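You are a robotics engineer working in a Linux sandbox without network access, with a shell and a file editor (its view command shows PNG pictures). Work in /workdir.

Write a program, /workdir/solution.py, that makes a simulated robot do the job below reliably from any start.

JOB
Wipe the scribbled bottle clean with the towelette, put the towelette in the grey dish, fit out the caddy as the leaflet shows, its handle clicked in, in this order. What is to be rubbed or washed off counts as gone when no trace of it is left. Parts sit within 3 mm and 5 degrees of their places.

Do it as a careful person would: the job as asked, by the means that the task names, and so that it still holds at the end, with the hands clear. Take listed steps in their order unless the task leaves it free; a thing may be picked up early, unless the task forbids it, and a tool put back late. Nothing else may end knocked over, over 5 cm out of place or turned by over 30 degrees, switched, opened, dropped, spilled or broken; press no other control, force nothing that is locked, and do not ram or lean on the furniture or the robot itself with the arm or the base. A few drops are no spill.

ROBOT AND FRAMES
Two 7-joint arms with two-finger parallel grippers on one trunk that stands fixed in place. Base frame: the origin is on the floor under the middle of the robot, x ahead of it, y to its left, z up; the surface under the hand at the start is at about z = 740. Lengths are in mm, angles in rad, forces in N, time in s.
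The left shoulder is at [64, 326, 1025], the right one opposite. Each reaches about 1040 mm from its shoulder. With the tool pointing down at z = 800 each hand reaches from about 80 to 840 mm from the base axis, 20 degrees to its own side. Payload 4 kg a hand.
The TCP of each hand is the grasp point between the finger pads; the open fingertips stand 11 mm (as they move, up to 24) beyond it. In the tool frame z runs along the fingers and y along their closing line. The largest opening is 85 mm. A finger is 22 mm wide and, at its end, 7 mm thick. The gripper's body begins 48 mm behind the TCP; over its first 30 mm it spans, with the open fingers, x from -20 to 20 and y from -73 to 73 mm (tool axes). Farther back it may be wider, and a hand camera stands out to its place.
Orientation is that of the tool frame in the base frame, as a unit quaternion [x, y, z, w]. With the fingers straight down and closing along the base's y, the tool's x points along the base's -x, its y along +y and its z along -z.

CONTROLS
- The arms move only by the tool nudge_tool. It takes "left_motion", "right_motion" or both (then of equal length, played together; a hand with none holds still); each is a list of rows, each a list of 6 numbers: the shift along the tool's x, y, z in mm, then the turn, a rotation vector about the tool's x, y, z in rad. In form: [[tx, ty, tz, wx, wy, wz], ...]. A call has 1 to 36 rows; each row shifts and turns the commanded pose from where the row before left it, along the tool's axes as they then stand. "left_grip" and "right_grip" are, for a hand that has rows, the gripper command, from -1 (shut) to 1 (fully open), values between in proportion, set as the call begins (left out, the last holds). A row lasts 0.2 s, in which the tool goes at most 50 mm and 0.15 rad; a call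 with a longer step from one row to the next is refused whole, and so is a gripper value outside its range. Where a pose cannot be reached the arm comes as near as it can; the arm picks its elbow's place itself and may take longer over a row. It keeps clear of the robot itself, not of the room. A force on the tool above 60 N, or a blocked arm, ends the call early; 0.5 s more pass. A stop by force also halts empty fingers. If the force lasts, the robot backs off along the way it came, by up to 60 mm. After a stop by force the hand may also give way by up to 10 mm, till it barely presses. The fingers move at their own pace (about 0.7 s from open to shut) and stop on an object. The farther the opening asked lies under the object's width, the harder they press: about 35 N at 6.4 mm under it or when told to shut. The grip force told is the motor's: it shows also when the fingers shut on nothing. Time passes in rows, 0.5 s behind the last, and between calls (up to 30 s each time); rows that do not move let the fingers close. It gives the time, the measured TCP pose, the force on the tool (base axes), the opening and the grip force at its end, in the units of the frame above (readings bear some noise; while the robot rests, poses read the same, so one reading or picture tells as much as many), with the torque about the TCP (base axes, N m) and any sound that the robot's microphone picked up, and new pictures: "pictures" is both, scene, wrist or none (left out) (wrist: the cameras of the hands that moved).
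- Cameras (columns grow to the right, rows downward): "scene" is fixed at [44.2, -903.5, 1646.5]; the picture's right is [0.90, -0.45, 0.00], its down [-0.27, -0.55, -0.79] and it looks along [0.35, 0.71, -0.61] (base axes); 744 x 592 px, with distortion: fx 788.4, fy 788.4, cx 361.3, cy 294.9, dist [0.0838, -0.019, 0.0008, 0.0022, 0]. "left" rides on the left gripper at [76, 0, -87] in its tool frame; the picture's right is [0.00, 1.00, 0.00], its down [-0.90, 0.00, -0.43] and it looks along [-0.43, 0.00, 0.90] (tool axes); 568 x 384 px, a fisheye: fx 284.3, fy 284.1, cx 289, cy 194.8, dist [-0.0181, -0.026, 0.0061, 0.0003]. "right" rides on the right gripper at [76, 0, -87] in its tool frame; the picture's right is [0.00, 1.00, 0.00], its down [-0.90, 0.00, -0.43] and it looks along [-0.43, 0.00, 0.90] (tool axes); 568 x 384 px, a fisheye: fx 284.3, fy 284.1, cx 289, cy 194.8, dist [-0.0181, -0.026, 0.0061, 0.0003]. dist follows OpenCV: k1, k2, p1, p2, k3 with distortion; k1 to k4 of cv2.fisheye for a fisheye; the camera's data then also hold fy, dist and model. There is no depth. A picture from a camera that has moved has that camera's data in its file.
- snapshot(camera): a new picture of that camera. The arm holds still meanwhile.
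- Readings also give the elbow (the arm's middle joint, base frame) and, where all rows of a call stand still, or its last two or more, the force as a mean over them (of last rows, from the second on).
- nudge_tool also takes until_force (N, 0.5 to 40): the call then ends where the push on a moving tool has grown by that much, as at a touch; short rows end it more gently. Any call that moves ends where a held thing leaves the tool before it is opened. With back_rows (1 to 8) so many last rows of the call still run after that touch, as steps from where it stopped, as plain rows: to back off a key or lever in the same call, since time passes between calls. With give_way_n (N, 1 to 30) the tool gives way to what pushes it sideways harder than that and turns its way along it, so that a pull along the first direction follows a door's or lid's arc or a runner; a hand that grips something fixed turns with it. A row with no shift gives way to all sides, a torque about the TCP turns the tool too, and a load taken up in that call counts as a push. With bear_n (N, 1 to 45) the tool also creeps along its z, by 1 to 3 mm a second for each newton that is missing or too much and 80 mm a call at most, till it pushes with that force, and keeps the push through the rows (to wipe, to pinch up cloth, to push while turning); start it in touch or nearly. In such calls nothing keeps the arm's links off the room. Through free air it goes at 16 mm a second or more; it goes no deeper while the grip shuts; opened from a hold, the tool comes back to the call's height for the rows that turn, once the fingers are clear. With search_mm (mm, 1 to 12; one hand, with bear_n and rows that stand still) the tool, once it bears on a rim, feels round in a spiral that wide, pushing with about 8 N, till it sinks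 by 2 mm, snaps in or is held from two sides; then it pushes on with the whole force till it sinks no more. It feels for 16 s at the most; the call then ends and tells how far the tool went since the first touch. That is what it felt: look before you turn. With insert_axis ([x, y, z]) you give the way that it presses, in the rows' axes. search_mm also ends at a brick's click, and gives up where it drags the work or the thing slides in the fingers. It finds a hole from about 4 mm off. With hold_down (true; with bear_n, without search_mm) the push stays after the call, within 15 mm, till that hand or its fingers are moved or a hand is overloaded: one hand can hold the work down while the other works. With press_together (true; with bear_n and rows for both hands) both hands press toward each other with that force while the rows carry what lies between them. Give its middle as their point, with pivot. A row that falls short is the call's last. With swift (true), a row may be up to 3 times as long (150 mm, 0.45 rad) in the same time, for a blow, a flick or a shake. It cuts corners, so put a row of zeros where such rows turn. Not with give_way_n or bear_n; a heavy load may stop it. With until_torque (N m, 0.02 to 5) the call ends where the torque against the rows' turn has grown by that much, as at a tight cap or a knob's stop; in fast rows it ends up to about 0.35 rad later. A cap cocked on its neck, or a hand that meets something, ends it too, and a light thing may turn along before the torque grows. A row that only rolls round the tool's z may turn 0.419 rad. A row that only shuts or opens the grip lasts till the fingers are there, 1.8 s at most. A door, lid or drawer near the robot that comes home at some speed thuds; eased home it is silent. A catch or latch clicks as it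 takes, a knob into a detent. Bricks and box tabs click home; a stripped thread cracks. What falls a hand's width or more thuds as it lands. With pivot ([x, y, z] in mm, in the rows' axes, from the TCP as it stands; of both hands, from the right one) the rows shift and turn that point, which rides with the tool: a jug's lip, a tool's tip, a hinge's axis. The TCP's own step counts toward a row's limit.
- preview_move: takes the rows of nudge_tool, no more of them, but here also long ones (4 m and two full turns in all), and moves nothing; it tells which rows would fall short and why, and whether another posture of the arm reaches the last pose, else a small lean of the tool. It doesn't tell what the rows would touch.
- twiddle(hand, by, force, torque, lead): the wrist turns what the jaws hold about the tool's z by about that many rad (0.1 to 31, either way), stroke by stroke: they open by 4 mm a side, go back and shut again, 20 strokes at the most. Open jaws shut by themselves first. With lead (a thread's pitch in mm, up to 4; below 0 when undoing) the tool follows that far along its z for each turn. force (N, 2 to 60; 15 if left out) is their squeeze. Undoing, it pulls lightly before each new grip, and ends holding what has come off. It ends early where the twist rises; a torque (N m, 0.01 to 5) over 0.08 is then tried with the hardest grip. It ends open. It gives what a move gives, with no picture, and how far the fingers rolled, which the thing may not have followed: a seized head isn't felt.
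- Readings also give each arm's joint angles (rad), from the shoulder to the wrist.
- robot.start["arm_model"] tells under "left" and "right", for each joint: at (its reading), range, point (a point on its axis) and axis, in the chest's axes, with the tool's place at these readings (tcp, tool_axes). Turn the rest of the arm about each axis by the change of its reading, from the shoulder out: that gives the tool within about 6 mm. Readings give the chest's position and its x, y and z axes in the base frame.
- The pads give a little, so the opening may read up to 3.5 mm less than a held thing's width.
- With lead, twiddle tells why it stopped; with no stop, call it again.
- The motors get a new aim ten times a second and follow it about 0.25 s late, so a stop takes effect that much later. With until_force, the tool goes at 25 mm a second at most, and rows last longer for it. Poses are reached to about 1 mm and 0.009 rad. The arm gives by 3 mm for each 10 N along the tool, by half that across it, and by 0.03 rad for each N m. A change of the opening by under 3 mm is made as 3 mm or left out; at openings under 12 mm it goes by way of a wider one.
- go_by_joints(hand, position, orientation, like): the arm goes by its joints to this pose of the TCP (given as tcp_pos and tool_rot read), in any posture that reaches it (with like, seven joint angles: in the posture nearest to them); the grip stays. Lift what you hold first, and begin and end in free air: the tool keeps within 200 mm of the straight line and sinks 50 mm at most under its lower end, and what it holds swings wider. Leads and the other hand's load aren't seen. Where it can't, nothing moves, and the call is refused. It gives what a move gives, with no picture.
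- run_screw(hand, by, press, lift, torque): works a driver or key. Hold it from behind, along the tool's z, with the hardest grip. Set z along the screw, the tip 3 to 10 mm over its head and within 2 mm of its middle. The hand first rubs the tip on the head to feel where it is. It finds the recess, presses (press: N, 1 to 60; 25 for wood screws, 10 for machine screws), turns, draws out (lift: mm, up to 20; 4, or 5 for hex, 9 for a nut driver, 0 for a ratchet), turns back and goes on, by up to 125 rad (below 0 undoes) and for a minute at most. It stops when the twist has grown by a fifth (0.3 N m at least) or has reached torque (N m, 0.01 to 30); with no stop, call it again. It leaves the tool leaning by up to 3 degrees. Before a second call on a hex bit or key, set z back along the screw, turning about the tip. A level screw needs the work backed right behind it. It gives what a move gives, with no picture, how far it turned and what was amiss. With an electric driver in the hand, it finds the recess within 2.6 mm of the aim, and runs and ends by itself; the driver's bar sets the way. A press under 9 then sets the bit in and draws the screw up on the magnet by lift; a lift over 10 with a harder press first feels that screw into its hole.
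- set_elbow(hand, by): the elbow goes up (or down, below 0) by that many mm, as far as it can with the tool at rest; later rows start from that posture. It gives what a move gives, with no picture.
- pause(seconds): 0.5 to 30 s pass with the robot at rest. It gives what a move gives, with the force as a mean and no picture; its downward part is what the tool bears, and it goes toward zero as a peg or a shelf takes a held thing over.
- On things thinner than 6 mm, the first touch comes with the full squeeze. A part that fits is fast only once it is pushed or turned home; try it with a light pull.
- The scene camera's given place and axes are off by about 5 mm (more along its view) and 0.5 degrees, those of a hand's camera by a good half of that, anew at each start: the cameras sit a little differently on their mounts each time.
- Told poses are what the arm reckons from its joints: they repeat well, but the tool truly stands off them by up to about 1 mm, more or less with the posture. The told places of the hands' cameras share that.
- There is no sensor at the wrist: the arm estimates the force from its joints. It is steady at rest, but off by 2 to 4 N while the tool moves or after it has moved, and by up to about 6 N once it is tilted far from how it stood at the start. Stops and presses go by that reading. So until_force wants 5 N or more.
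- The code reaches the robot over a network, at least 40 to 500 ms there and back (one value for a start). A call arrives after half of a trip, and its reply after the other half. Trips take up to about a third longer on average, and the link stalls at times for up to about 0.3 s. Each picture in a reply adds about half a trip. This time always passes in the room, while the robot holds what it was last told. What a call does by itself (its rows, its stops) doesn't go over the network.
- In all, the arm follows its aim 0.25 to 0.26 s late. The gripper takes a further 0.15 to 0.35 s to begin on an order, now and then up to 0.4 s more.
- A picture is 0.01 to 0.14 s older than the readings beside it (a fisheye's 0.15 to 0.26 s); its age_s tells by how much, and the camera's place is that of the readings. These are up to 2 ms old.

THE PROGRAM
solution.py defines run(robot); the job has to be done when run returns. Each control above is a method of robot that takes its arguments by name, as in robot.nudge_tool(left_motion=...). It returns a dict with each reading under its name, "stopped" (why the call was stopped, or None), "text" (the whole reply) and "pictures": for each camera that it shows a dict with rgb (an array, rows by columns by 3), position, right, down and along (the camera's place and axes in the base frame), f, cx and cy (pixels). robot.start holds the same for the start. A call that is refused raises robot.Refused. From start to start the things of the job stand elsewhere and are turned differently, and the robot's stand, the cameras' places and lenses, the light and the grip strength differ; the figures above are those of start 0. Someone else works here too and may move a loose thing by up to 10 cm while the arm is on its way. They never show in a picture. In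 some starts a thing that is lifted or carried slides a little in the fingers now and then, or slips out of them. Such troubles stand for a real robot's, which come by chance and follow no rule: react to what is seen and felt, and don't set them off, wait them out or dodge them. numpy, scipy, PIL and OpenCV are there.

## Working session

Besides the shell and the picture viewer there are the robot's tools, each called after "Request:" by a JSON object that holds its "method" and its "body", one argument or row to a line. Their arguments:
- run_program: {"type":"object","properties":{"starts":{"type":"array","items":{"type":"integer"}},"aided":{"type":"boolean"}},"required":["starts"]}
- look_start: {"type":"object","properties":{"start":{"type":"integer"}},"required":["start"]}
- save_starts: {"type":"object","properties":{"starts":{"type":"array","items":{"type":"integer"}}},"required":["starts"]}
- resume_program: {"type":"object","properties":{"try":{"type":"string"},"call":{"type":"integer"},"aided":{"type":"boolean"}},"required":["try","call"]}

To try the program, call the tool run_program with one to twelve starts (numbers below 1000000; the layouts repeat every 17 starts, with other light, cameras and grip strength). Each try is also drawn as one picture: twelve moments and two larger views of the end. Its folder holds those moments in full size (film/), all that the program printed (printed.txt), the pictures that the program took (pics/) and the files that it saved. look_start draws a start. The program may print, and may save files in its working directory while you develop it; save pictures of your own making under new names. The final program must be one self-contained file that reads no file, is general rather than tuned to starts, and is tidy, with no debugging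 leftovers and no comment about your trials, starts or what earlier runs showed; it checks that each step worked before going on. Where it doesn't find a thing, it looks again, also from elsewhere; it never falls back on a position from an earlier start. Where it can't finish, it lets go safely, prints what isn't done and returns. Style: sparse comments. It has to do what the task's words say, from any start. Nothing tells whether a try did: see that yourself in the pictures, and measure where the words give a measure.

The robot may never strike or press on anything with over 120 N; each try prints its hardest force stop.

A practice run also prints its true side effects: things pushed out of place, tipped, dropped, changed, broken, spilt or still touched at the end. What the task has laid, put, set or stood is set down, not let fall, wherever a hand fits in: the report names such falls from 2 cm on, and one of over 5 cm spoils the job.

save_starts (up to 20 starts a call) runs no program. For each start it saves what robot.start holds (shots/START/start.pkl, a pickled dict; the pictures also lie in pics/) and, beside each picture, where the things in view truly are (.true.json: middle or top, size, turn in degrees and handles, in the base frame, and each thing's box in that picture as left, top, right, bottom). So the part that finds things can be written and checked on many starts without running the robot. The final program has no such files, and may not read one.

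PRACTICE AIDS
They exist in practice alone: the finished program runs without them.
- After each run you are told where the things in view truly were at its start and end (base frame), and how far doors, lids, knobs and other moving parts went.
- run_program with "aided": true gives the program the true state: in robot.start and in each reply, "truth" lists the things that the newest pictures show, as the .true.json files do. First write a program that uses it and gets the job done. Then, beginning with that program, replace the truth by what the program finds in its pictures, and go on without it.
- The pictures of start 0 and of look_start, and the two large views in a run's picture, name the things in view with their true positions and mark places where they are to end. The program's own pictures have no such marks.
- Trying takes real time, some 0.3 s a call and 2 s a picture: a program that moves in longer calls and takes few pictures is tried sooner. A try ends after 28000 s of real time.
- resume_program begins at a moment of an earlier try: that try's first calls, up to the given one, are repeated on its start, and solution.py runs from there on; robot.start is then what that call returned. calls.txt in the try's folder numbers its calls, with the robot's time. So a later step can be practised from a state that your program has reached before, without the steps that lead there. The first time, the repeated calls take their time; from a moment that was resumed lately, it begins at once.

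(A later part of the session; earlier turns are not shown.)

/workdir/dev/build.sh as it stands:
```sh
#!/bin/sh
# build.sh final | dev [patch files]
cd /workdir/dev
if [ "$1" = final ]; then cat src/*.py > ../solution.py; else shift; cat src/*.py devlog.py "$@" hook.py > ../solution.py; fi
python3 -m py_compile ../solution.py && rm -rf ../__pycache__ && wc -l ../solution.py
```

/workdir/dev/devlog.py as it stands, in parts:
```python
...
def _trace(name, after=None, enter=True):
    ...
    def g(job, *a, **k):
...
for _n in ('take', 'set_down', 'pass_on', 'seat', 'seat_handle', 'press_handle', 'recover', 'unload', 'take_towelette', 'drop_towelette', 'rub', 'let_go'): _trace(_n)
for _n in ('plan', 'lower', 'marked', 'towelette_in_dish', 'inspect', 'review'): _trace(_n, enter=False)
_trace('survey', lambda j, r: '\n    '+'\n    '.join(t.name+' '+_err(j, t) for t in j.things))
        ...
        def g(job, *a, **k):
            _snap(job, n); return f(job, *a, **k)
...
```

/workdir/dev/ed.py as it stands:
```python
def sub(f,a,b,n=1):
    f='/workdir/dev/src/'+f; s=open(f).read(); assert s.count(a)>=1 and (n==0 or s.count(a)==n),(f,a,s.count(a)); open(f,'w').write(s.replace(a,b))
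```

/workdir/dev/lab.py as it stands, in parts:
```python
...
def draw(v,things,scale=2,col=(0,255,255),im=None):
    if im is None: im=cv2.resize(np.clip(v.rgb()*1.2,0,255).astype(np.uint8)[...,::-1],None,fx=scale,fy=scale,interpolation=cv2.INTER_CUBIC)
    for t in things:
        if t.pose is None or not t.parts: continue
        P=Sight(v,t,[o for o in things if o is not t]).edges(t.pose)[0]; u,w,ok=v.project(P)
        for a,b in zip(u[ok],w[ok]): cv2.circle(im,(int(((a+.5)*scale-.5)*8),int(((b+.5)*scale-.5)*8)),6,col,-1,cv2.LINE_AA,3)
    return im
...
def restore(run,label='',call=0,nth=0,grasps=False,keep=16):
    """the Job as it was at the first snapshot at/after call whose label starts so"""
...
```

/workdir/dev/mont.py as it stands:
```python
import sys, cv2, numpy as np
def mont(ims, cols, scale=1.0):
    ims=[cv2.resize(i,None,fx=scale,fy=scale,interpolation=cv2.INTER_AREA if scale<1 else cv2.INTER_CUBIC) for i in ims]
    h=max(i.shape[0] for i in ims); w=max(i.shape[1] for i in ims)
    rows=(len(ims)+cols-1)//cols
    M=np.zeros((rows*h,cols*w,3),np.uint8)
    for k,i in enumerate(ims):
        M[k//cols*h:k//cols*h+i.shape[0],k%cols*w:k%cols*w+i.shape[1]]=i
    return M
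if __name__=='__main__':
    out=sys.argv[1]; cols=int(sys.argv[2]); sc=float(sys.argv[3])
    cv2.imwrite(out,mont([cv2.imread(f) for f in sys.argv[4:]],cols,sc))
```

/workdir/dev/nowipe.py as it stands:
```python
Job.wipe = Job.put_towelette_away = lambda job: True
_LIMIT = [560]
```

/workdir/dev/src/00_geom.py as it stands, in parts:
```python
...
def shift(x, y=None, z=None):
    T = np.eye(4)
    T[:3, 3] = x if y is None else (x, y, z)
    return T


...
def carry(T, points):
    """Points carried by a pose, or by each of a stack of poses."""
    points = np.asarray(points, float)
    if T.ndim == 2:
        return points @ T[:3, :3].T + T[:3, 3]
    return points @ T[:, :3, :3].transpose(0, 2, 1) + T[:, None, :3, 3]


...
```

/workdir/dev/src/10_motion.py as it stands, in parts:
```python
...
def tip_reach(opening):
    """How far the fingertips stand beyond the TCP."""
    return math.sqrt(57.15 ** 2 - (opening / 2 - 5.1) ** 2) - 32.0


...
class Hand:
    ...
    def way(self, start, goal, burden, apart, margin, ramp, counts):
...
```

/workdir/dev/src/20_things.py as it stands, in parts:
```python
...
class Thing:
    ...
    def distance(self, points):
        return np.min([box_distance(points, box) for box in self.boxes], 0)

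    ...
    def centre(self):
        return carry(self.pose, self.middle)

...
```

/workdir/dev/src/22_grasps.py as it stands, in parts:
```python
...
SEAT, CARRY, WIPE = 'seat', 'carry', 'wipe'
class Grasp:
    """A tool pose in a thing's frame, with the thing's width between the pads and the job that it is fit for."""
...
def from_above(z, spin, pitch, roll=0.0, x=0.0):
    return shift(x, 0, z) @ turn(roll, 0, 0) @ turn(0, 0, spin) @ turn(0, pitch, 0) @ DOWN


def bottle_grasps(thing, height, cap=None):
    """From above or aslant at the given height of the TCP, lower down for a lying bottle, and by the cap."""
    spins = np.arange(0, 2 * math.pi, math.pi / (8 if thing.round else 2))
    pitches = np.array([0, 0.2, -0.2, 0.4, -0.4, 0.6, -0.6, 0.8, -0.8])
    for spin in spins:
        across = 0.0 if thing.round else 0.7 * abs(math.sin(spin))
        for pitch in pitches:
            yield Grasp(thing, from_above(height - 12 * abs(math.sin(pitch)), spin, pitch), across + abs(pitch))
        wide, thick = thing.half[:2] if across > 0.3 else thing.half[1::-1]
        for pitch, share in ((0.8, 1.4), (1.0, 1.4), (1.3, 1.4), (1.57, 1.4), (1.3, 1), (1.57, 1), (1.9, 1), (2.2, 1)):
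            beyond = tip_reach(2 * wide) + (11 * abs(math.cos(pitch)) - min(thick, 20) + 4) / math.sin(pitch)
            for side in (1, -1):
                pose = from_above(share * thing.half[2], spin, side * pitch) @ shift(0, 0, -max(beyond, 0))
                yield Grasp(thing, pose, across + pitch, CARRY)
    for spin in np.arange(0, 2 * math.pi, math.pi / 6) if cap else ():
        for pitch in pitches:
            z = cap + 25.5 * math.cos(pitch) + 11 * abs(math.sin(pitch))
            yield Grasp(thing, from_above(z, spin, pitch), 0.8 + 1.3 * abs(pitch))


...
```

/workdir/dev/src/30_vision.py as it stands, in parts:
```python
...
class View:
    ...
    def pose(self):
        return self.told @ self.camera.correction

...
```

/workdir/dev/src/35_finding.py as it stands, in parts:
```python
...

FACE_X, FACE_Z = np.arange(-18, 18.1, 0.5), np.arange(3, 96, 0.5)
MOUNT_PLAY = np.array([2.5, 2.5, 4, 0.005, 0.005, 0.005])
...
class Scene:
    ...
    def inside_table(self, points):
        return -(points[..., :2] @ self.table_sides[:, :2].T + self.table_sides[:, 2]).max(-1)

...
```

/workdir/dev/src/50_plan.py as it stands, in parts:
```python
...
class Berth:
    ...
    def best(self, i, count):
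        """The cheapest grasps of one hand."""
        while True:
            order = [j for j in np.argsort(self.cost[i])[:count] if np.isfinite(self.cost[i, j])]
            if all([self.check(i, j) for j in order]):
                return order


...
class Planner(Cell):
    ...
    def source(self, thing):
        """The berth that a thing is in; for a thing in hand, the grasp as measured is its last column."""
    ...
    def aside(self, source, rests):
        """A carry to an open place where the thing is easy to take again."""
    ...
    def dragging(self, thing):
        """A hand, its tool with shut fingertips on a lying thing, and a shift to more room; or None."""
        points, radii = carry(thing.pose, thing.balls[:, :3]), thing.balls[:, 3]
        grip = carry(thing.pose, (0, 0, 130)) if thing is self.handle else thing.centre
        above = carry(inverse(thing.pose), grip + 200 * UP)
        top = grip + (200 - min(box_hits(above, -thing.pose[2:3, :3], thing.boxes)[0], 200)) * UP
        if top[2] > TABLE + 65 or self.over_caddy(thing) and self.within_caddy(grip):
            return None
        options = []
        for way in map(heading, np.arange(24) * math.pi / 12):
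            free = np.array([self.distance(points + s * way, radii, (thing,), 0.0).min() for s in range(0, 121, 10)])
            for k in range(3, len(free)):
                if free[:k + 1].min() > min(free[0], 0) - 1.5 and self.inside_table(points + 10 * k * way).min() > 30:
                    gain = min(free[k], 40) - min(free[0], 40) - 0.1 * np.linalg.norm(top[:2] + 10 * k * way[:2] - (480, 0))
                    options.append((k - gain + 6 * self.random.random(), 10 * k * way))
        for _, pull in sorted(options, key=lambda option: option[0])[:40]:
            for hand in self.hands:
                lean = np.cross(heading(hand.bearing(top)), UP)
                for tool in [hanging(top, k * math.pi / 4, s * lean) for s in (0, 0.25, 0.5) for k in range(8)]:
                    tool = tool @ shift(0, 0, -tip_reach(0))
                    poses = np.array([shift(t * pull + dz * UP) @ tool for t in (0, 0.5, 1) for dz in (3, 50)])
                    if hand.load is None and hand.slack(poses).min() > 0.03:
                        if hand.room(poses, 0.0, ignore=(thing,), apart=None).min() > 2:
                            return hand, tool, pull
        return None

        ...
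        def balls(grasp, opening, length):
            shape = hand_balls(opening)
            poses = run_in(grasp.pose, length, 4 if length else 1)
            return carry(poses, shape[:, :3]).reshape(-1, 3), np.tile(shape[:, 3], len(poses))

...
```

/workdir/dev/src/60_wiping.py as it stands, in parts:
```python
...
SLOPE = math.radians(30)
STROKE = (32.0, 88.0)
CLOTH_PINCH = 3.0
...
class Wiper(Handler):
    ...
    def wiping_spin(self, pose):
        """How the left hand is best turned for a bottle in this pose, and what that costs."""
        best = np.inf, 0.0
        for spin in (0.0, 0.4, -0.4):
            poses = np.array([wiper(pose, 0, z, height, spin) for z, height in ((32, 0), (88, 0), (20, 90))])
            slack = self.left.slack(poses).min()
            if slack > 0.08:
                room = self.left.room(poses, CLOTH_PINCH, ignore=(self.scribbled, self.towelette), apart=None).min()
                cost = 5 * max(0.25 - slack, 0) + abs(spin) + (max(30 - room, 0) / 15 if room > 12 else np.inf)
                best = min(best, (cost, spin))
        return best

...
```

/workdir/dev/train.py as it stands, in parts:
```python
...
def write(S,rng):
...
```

```bash
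cd /workdir/dev; cat /tmp/b.py; cat lab.py; cat rep.py; ls ../runs | tail -20
```

```text
import sys; sys.path.insert(0,"/workdir/dev")
from lab import *
J=restore('015_start0','recover',34,grasps=True,keep=3); t=J.scribbled
t0=time.time(); h,tool,pull=J.dragging(t); print(h.side,tool.round(2),pull,time.time()-t0)
t.pose=shift(pull)@t.pose
S=J.source(t); print(J.aside(S,t.rests[:1]),J.aside(S,t.rests[1:]))
for run in ('015_start1','015_start2','015_start3'):
    log,sn,shots=snaps(run)
    for n in sorted({s[0] for s in sn if s[1].startswith('marked')}):
        J=restore(run,'marked',n,keep=2); t=J.scribbled; h=J.holder(t)
        v=[v for v in J.views if not h or v.side==h.side][-1]; pose=t.pose
        if h:
            t.pose=h.at@inverse(h.hold.pose) if n<79 and 0 else t.pose
            sights, pose = J.sights(t, [v]), raised(t.pose, TABLE - t.pivot[2, 3])
            foot = frame(carry(pose, (0, 16, 0)), unit(pose[:3, 0] * (1, 1, 0)), UP)
            pose = J.adjust([(sights, pose, foot, PROPPED)], (9, 5, 3, 2))[0]
            tr=[x for x in v.truth if 'scrib' in x['name']][0]
            print('  ',(carry(pose,t.middle)-tr['centre']).round(1),round(math.degrees(tilt_of(pose))-tr['tilt'],1),J.outline_share(sights,pose),end='')
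        for side in (np.eye(4),FLIP):
            m=J.marked(v,pose@side)
            if m: print(' ',run,n,len(m[0]),len(m[1]),len(m[0]) and (m[0].min(0),m[0].max(0)),len(m[1]) and m[1][:,1].mean().round())
"""offline helpers: from lab import *"""
import sys, os, glob, pickle, time, types, math
sys.path.insert(0,'/workdir/dev')
import numpy as np, cv2
from logs import load, rgb
from mont import mont
np.set_printoptions(suppress=True, precision=2, linewidth=200)
for _f in sorted(glob.glob('/workdir/dev/src/*.py')):
    exec(compile(open(_f).read(), _f, 'exec'), globals())
NAMES={'scribbled bottle':'conditioner bottle','hair oil bottle':'hair oil','bath foam bottle':'bath foam','hand cream tube':'hand cream','deodorant stick':'deodorant','talc shaker':'talc','carrying handle':'handle','toiletry caddy':'caddy','grey dish':'dish','divider stand':'stand'}
SURVEYS=sorted(os.path.basename(p) for p in glob.glob('/workdir/runs/011_*'))+['006_start6','007_start5','007_start7']
def true_poses(r):
    out={}; k=0
    for t in r.get('truth',[]):
        if 'centre' not in t: continue
        n=NAMES.get(t['name'],t['name'])
        if n=='short divider': n=('second','first')[k]+' '+n; k+=1
        if n=='towelette': out[n]=shift(*t['centre']); continue
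        if 'foot_top_z' not in t or t.get('tilt',0)>3 and n!='leaflet': continue
        out[n]=upright(*t['centre'][:2],t['foot_top_z'][0],math.radians(t['yaw']))
    return out
class Stub:
    def __init__(s,log):
        s.robot=types.SimpleNamespace(start=log[0][2]); s.reply=dict(log[0][2]); s.left,s.right=Hand(s,'left'),Hand(s,'right')
def views_of(run,pick=lambda note:note=='survey'):
    log=load(run); c=Stub(log); cams={}; out=[]; truth={}
    for i,(n,kw,r,note) in enumerate(log):
        c.reply.update(r); truth.update(true_poses(r))
        if not pick(note): continue
        for side,p in r['pictures'].items():
            if side=='scene': continue
            rgb(p); cams.setdefault(side,Camera(p))
            b=[h.balls() for h in (c.left,c.right)]
            v=View(cams[side],p,r[side+'_tcp_pos'],(np.vstack([b[0][0],b[1][0]]),np.r_[b[0][1],b[1][1]]),len(out))
            v.truth=dict(truth); v.side=side; v.note=note; v.call=i; out.append(v)
    return out
def draw(v,things,scale=2,col=(0,255,255),im=None):
    if im is None: im=cv2.resize(np.clip(v.rgb()*1.2,0,255).astype(np.uint8)[...,::-1],None,fx=scale,fy=scale,interpolation=cv2.INTER_CUBIC)
    for t in things:
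        if t.pose is None or not t.parts: continue
        P=Sight(v,t,[o for o in things if o is not t]).edges(t.pose)[0]; u,w,ok=v.project(P)
        for a,b in zip(u[ok],w[ok]): cv2.circle(im,(int(((a+.5)*scale-.5)*8),int(((b+.5)*scale-.5)*8)),6,col,-1,cv2.LINE_AA,3)
    return im
def err(t,T,pose=None):
    D=inverse(T)@(t.pose if pose is None else pose)
    return np.r_[(t.pose if pose is None else pose)[:2,3]-T[:2,3],math.degrees(wrap(yaw_of(D),2*math.pi if t.name in('hair oil','stand','leaflet') else math.pi))*(t.name not in('talc','towelette'))]
_G={}; _RUNS={}
def snaps(run):
    if run not in _RUNS: _RUNS[run]=(load(run),*pickle.load(open(glob.glob('/workdir/runs/*'+run)[0]+'/snaps.pkl','rb')))
    return _RUNS[run]
def restore(run,label='',call=0,nth=0,grasps=False,keep=16):
    """the Job as it was at the first snapshot at/after call whose label starts so"""
    log,sn,shots=snaps(run); n,lab,S=[s for s in sn if s[0]>=call and s[1].startswith(label)][nth]
    for p in log[0][2]['pictures'].values():
        if p['file']: rgb(p)
    J=Job(types.SimpleNamespace(start=log[0][2])); by={t.name:t for t in (*J.things,J.bundle)}; by[None]=None
    for e in log[:n]: J.reply.update(e[2])
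    for t in J.things:
        t.pose,t.since,pl,t.doubted,t.front_known=S['things'][t.name]; t.play=globals().get(pl,STANDING)
    for t in J.order:
        if grasps and t.name not in _G: _G[t.name]=grasps_of(t)
        t.grasps=_G[t.name] if grasps else [1]
    for h in J.hands:
        h.aim,l,h.grasp,hold,h.pinch,h.busy=S['hands'][h.side]; h.load=by[l]
        if hold: h.hold=Grasp.__new__(Grasp); h.hold.__dict__.update(hold)
    J.waiting=[by[k] for k in S['waiting']]; J.fitted=[by[k] for k in S['fitted']]; J.walls=S['walls']; J.table_sides=S['table']; J.places={by[k]:p for k,p in S['places'].items()}
    for k in S['views'][-keep:]:
        i,side,tcp,balls,gain=shots[k]; p=log[i][2]['pictures'][side]; rgb(p); J.count=k; J.cameras[side].gain=gain
        v=J.add_view(J.cameras[side],p,tcp,balls); v.call=i; v.side=side; v.truth=log[i][2].get('truth'); p.pop('rgb')
    for s,(c,g) in S['cams'].items(): J.cameras[s].correction=c
    for v in J.views:
        if J.table_sides is not None: v.over_table=J.inside_table(v.ground())>6
    J.count=S['count']; J.snap=S; J.n=n; return J
def classes(v,scale=1):
    pal=np.array([(40,90,140),(230,230,230),(200,180,0),(140,0,120),(0,220,240),(20,40,80),(0,140,0),(170,220,240),(170,130,250),(200,60,0),(250,200,160),(0,0,0),(90,120,120)],np.float32)
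    return cv2.resize((View.table[v.codes]@pal).astype(np.uint8),None,fx=scale,fy=scale,interpolation=cv2.INTER_NEAREST)
"""rep.py RUNPREFIX : compact report"""
import sys,glob,re,pickle,math,numpy as np
from collections import Counter
SH={'scribbled bottle':'co','hair oil bottle':'oi','bath foam bottle':'fo','hand cream tube':'tu','deodorant stick':'de','talc shaker':'ta'}
for d in sorted(glob.glob(f'/workdir/runs/{sys.argv[1]}*'),key=lambda d:int(d.split('start')[-1])):
    L=open(d+'/out.txt').read().splitlines(); log=pickle.load(open(d+'/log.pkl','rb'))
    takes=Counter(re.search(r'take \w+ (.*) <',l)[1].split()[-1 if 'divider' not in l else 0][:4] for l in L if re.match(r' *\[\d+\] take (left|right)',l))
    print('==',d.split('/')[-1],'calls',len(log),'takes',' '.join(f'{k}{v}' for k,v in takes.items()),'side',sum('side_view' in l for l in L),'rest',sum('set_down' in l for l in L),'pass',sum('pass_on' in l for l in L))
    n=0; ev=[]
    for l in L:
        m=re.match(r' *\[(\d+)\]',l); n=m[1] if m else n
        if re.match(r'Trying|Not done|The job|The hands|\w*Error',l):
            t=re.sub(r'Trying again: (the )?| in row.*hand\)|; the commanded.*','',l)[:100]
            if ev and ev[-1][1]==t: ev[-1][2]+=1
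            else: ev.append([n,t,1])
    for n,t,k in ev: print('  ',n,t,f'x{k}' if k>1 else '')
    T={}
    for e in log:
        for t in e[2].get('truth',[]):
            if 'centre' in t: T[t['name']]=t
    if 'toiletry caddy' in T:
        c=T['toiletry caddy']; a=math.radians(c['yaw']); R=np.array([[math.cos(a),math.sin(a)],[-math.sin(a),math.cos(a)]]); s=''
        for k,v in SH.items():
            p=R@(np.array(T[k]['centre'][:2])-c['centre'][:2]); q=np.array([round(p[0]/76.3)*76.3,math.copysign(35.2,p[1])])
            s+=f" {v} {np.linalg.norm(p-q):.1f}/{(T[k]['yaw']-c['yaw']+90)%180-90:.0f}"
        print('   true misfit',s)
013_start0
013_start1
013_start2
013_start3
013_start4
013_start5
013_start6
013_start7
014_start0
014_start1
014_start2
014_start3
014_start4
014_start5
014_start6
014_start7
015_start0
015_start1
015_start2
015_start3
```

```bash
cd /workdir/dev; cat > /tmp/b.py <<'E'
import sys; sys.path.insert(0,"/workdir/dev")
from lab import *
J=restore('015_start0','recover',34,grasps=True,keep=3); t=J.scribbled
print(t.pose.round(2), J.caddy.pose.round(2)); print([(o.name,o.centre.round()) for o in J.things if o.pose is not None]); print(J.walls)
p0=t.pose.copy()
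for d in [(0,0,0),(30,0,0),(60,0,0),(0,60,0),(0,-60,0),(0,120,0),(0,-120,0),(60,-60,0),(-100,-150,0),(-200,-200,0)]:
    t.pose=shift(d)@p0
    S=J.source(t)
    n=np.isfinite(S.cost).sum(1)
    b=[S.best(i,3) for i in (0,1)]
    print(d, J.distance(carry(t.pose,t.balls[:,:3]),t.balls[:,3],(t,),0.0).min().round(), n, np.isfinite(S.cost).sum(1), [[ (round(S.cost[i,j],1),S.grasps[j].role) for j in b[i]] for i in (0,1)], [bool(J.aside(S,r)) for r in (t.rests[:1],t.rests[1:])])
t.pose=p0
cv2.imwrite('/tmp/a.png',draw(J.views[-1],J.things))
E
python3 /tmp/b.py
```

```text
[[  0.98   0.    -0.21 661.74]
 [  0.21  -0.     0.98 150.52]
 [  0.    -1.    -0.   755.99]
 [  0.     0.     0.     1.  ]] [[  0.05   1.     0.   551.72]
 [ -1.     0.05  -0.   113.06]
 [ -0.    -0.     1.   740.15]
 [  0.     0.     0.     1.  ]]
[('leaflet', array([821., 108., 872.])), ('caddy', array([552., 113., 775.])), ('dish', array([362., 389., 751.])), ('stand', array([581., 410., 752.])), ('towelette', array([352., 125., 743.])), ('handle', array([640., 420., 815.])), ('long divider', array([600., 414., 783.])), ('first short divider', array([561., 408., 783.])), ('second short divider', array([521., 401., 783.])), ('conditioner bottle', array([648., 215., 756.])), ('hair oil', array([ 583., -138.,  804.])), ('bath foam', array([ 361., -162.,  803.])), ('hand cream', array([ 515., -319.,  800.])), ('deodorant', array([ 333., -277.,  796.])), ('talc', array([359.,   4., 797.]))]
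[(array([-95.,   0., 555.]), array([205., 280., 555.]), 0.0), (array([ 750.  , 1066.53,  435.  ]), array([750.  , 433.47, 435.  ]), 0.0), (array([  750., -1015.,   435.]), array([750., 485., 435.]), 0.0), (array([1466.83,    0.  , 1000.  ]), array([ 533.17, 1500.  , 1000.  ]), 0.0)]
(0, 0, 0) -1.0 [114  14] [0 0] [[], []] [False, False]
(30, 0, 0) 5.0 [110  12] [0 0] [[], []] [False, False]
(60, 0, 0) -22.0 [103  12] [0 0] [[], []] [False, False]
(0, 60, 0) -22.0 [100   8] [0 0] [[], []] [False, False]
(0, -60, 0) -6.0 [120  16] [0 0] [[], []] [False, False]
(0, 120, 0) -22.0 [83  6] [0 0] [[], []] [False, False]
(0, -120, 0) -9.0 [115  18] [0 0] [[], []] [False, False]
(60, -60, 0) -21.0 [108  12] [0 0] [[], []] [False, False]
(-100, -150, 0) -4.0 [108  27] [2 2] [[(np.float64(2.6), 'carry'), (np.float64(2.6), 'carry')], [(np.float64(2.6), 'carry'), (np.float64(2.6), 'carry')]] [False, True]
(-200, -200, 0) 5.0 [105  34] [0 0] [[], []] [False, False]
```

```bash
cd /workdir/dev; python3 - <<'E'
from ed import sub
sub('22_grasps.py','''        for pitch, share in ((0.8, 1.4), (1.0, 1.4), (1.3, 1.4), (1.57, 1.4), (1.3, 1), (1.57, 1), (1.9, 1), (2.2, 1)):
            beyond = tip_reach(2 * wide) + (11 * abs(math.cos(pitch)) - min(thick, 20) + 4) / math.sin(pitch)
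            for side in (1, -1):
                pose = from_above(share * thing.half[2], spin, side * pitch) @ shift(0, 0, -max(beyond, 0))
                yield Grasp(thing, pose, across + pitch, CARRY)
''','''        for pitch, share in ((0.8, 1.4), (1.0, 1.4), (1.3, 1.4), (1.57, 1.4), (1.3, 1), (1.57, 1), (1.9, 1), (2.2, 1),
                             (1.2, 1.88), (1.57, 1.84), (1.57, 0.4), (1.9, 0.4)):
            at_end = abs(share - 1) > 0.5
            beyond = tip_reach(20 if at_end else 2 * wide)
            beyond += (11 * abs(math.cos(pitch)) - min(thick, 20) + 4) / math.sin(pitch)
            for side in (1, -1):
                pose = from_above(share * thing.half[2], spin, side * pitch) @ shift(0, 0, -max(beyond, 0))
                yield Grasp(thing, pose, across + pitch + 2 * at_end, CARRY, 10 if at_end else 14)
''')
sub('22_grasps.py','lower down for a lying bottle, and by the cap','from the side for a lying bottle, and by the cap')
sub('50_plan.py','''            free = np.array([self.distance(points + s * way, radii, (thing,), 0.0).min() for s in range(0, 121, 10)])
            for k in range(3, len(free)):
                if free[:k + 1].min() > min(free[0], 0) - 1.5 and self.inside_table(points + 10 * k * way).min() > 30:
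                    gain = min(free[k], 40) - min(free[0], 40) - 0.1 * np.linalg.norm(top[:2] + 10 * k * way[:2] - (480, 0))
                    options.append((k - gain + 6 * self.random.random(), 10 * k * way))
''','''            free = np.array([self.distance(points + s * way, radii, (thing,), 0.0) for s in range(0, 241, 10)])
            for k in range(3, len(free)):
                if free[:k + 1].min() > min(free[0].min(), 0) - 3 and self.inside_table(points + 10 * k * way).min() > 30:
                    room = np.minimum(free[k], 45).mean() + min(free[k].min(), 30) / 2
                    away = np.linalg.norm(top[:2] + 10 * k * way[:2] - (480, 0))
                    options.append((0.4 * k + 0.03 * away - room + 4 * self.random.random(), 10 * k * way))
''')
E
cat >> /tmp/b.py <<'E'
for it in range(4):
    t0=time.time(); h,tool,pull=J.dragging(t); t.pose=shift(pull)@t.pose; S=J.source(t)
    print(h.side,pull,round(time.time()-t0,1),[bool(J.aside(S,r)) for r in (t.rests[:1],t.rests[1:])])
for b in J.bottles: print(b.name,len(b.grasps),sorted({(round(g.width),round(g.pose[2,3])) for g in b.grasps if g.role==CARRY and g.opening-g.width<11}))
E
python3 /tmp/b.py
```

```text
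[[  0.98   0.    -0.21 661.74]
 [  0.21  -0.     0.98 150.52]
 [  0.    -1.    -0.   755.99]
 [  0.     0.     0.     1.  ]] [[  0.05   1.     0.   551.72]
 [ -1.     0.05  -0.   113.06]
 [ -0.    -0.     1.   740.15]
 [  0.     0.     0.     1.  ]]
[('leaflet', array([821., 108., 872.])), ('caddy', array([552., 113., 775.])), ('dish', array([362., 389., 751.])), ('stand', array([581., 410., 752.])), ('towelette', array([352., 125., 743.])), ('handle', array([640., 420., 815.])), ('long divider', array([600., 414., 783.])), ('first short divider', array([561., 408., 783.])), ('second short divider', array([521., 401., 783.])), ('conditioner bottle', array([648., 215., 756.])), ('hair oil', array([ 583., -138.,  804.])), ('bath foam', array([ 361., -162.,  803.])), ('hand cream', array([ 515., -319.,  800.])), ('deodorant', array([ 333., -277.,  796.])), ('talc', array([359.,   4., 797.]))]
[(array([-95.,   0., 555.]), array([205., 280., 555.]), 0.0), (array([ 750.  , 1066.53,  435.  ]), array([750.  , 433.47, 435.  ]), 0.0), (array([  750., -1015.,   435.]), array([750., 485., 435.]), 0.0), (array([1466.83,    0.  , 1000.  ]), array([ 533.17, 1500.  , 1000.  ]), 0.0)]
(0, 0, 0) -1.0 [126  20] [0 0] [[], []] [False, False]
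(30, 0, 0) 5.0 [124  18] [0 0] [[], []] [False, False]
(60, 0, 0) -22.0 [115  18] [0 0] [[], []] [False, False]
(0, 60, 0) -22.0 [112  14] [0 0] [[], []] [False, False]
(0, -60, 0) -6.0 [134  26] [0 0] [[], []] [False, False]
(0, 120, 0) -22.0 [93 10] [0 0] [[], []] [False, False]
(0, -120, 0) -9.0 [127  30] [0 0] [[], []] [False, False]
(60, -60, 0) -21.0 [120  20] [0 0] [[], []] [False, False]
(-100, -150, 0) -4.0 [122  39] [4 4] [[(np.float64(2.6), 'carry'), (np.float64(2.6), 'carry'), (np.float64(3.0), 'carry')], [(np.float64(2.6), 'carry'), (np.float64(2.6), 'carry'), (np.float64(3.0), 'carry')]] [False, True]
(-200, -200, 0) 5.0 [121  48] [0 0] [[], []] [False, False]
left [ 25.88 -96.59   0.  ] 0.4 [False, False]
left [  -0. -240.    0.] 0.4 [True, True]
left [  7.76 -28.98   0.  ] 0.3 [True, True]
left [  7.76 -28.98   0.  ] 0.3 [True, True]
conditioner bottle 243 [(27, 121), (27, 128), (27, 130), (32, 23), (32, 26), (54, 21), (54, 26)]
hair oil 636 [(23, 118), (23, 125), (38, 21), (38, 26)]
bath foam 132 [(28, 116), (28, 123), (32, 21), (32, 25), (48, 124), (49, 116), (56, 20), (56, 25)]
hand cream 132 [(10, 110), (10, 117), (32, 20), (32, 24), (35, 19), (35, 24), (48, 110), (48, 119)]
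deodorant 132 [(30, 19), (30, 22), (30, 103), (30, 110), (49, 103), (49, 112), (50, 17), (50, 22)]
talc 528 [(41, 105), (41, 112), (44, 19), (44, 23)]
```

```bash
cd /workdir/dev; python3 - <<'E'
from ed import sub
sub('60_wiping.py','STROKE = (32.0, 88.0)','STROKE = (32.0, 92.0)')
sub('35_finding.py','FACE_X, FACE_Z = np.arange(-18, 18.1, 0.5), np.arange(3, 96, 0.5)','FACE_X, FACE_Z = np.arange(-16, 16.1, 0.5), np.arange(3, 93, 0.5)')
sub('60_wiping.py','((32, 0), (88, 0), (20, 90))','((32, 0), (92, 0), (20, 90))')
E
python3 - <<'E'
s=open('/workdir/dev/devlog.py').read()
s=s.replace("for _n in ('plan', 'lower', 'marked', ","_trace('marked', lambda j, r, *a: r and (len(r[0]), len(r[1])), False); _trace('dislodge')\nfor _n in ('plan', 'lower', ")
open('/workdir/dev/devlog.py','w').write(s)
E
./build.sh dev nowipe.py
```

```text
2917 ../solution.py
```

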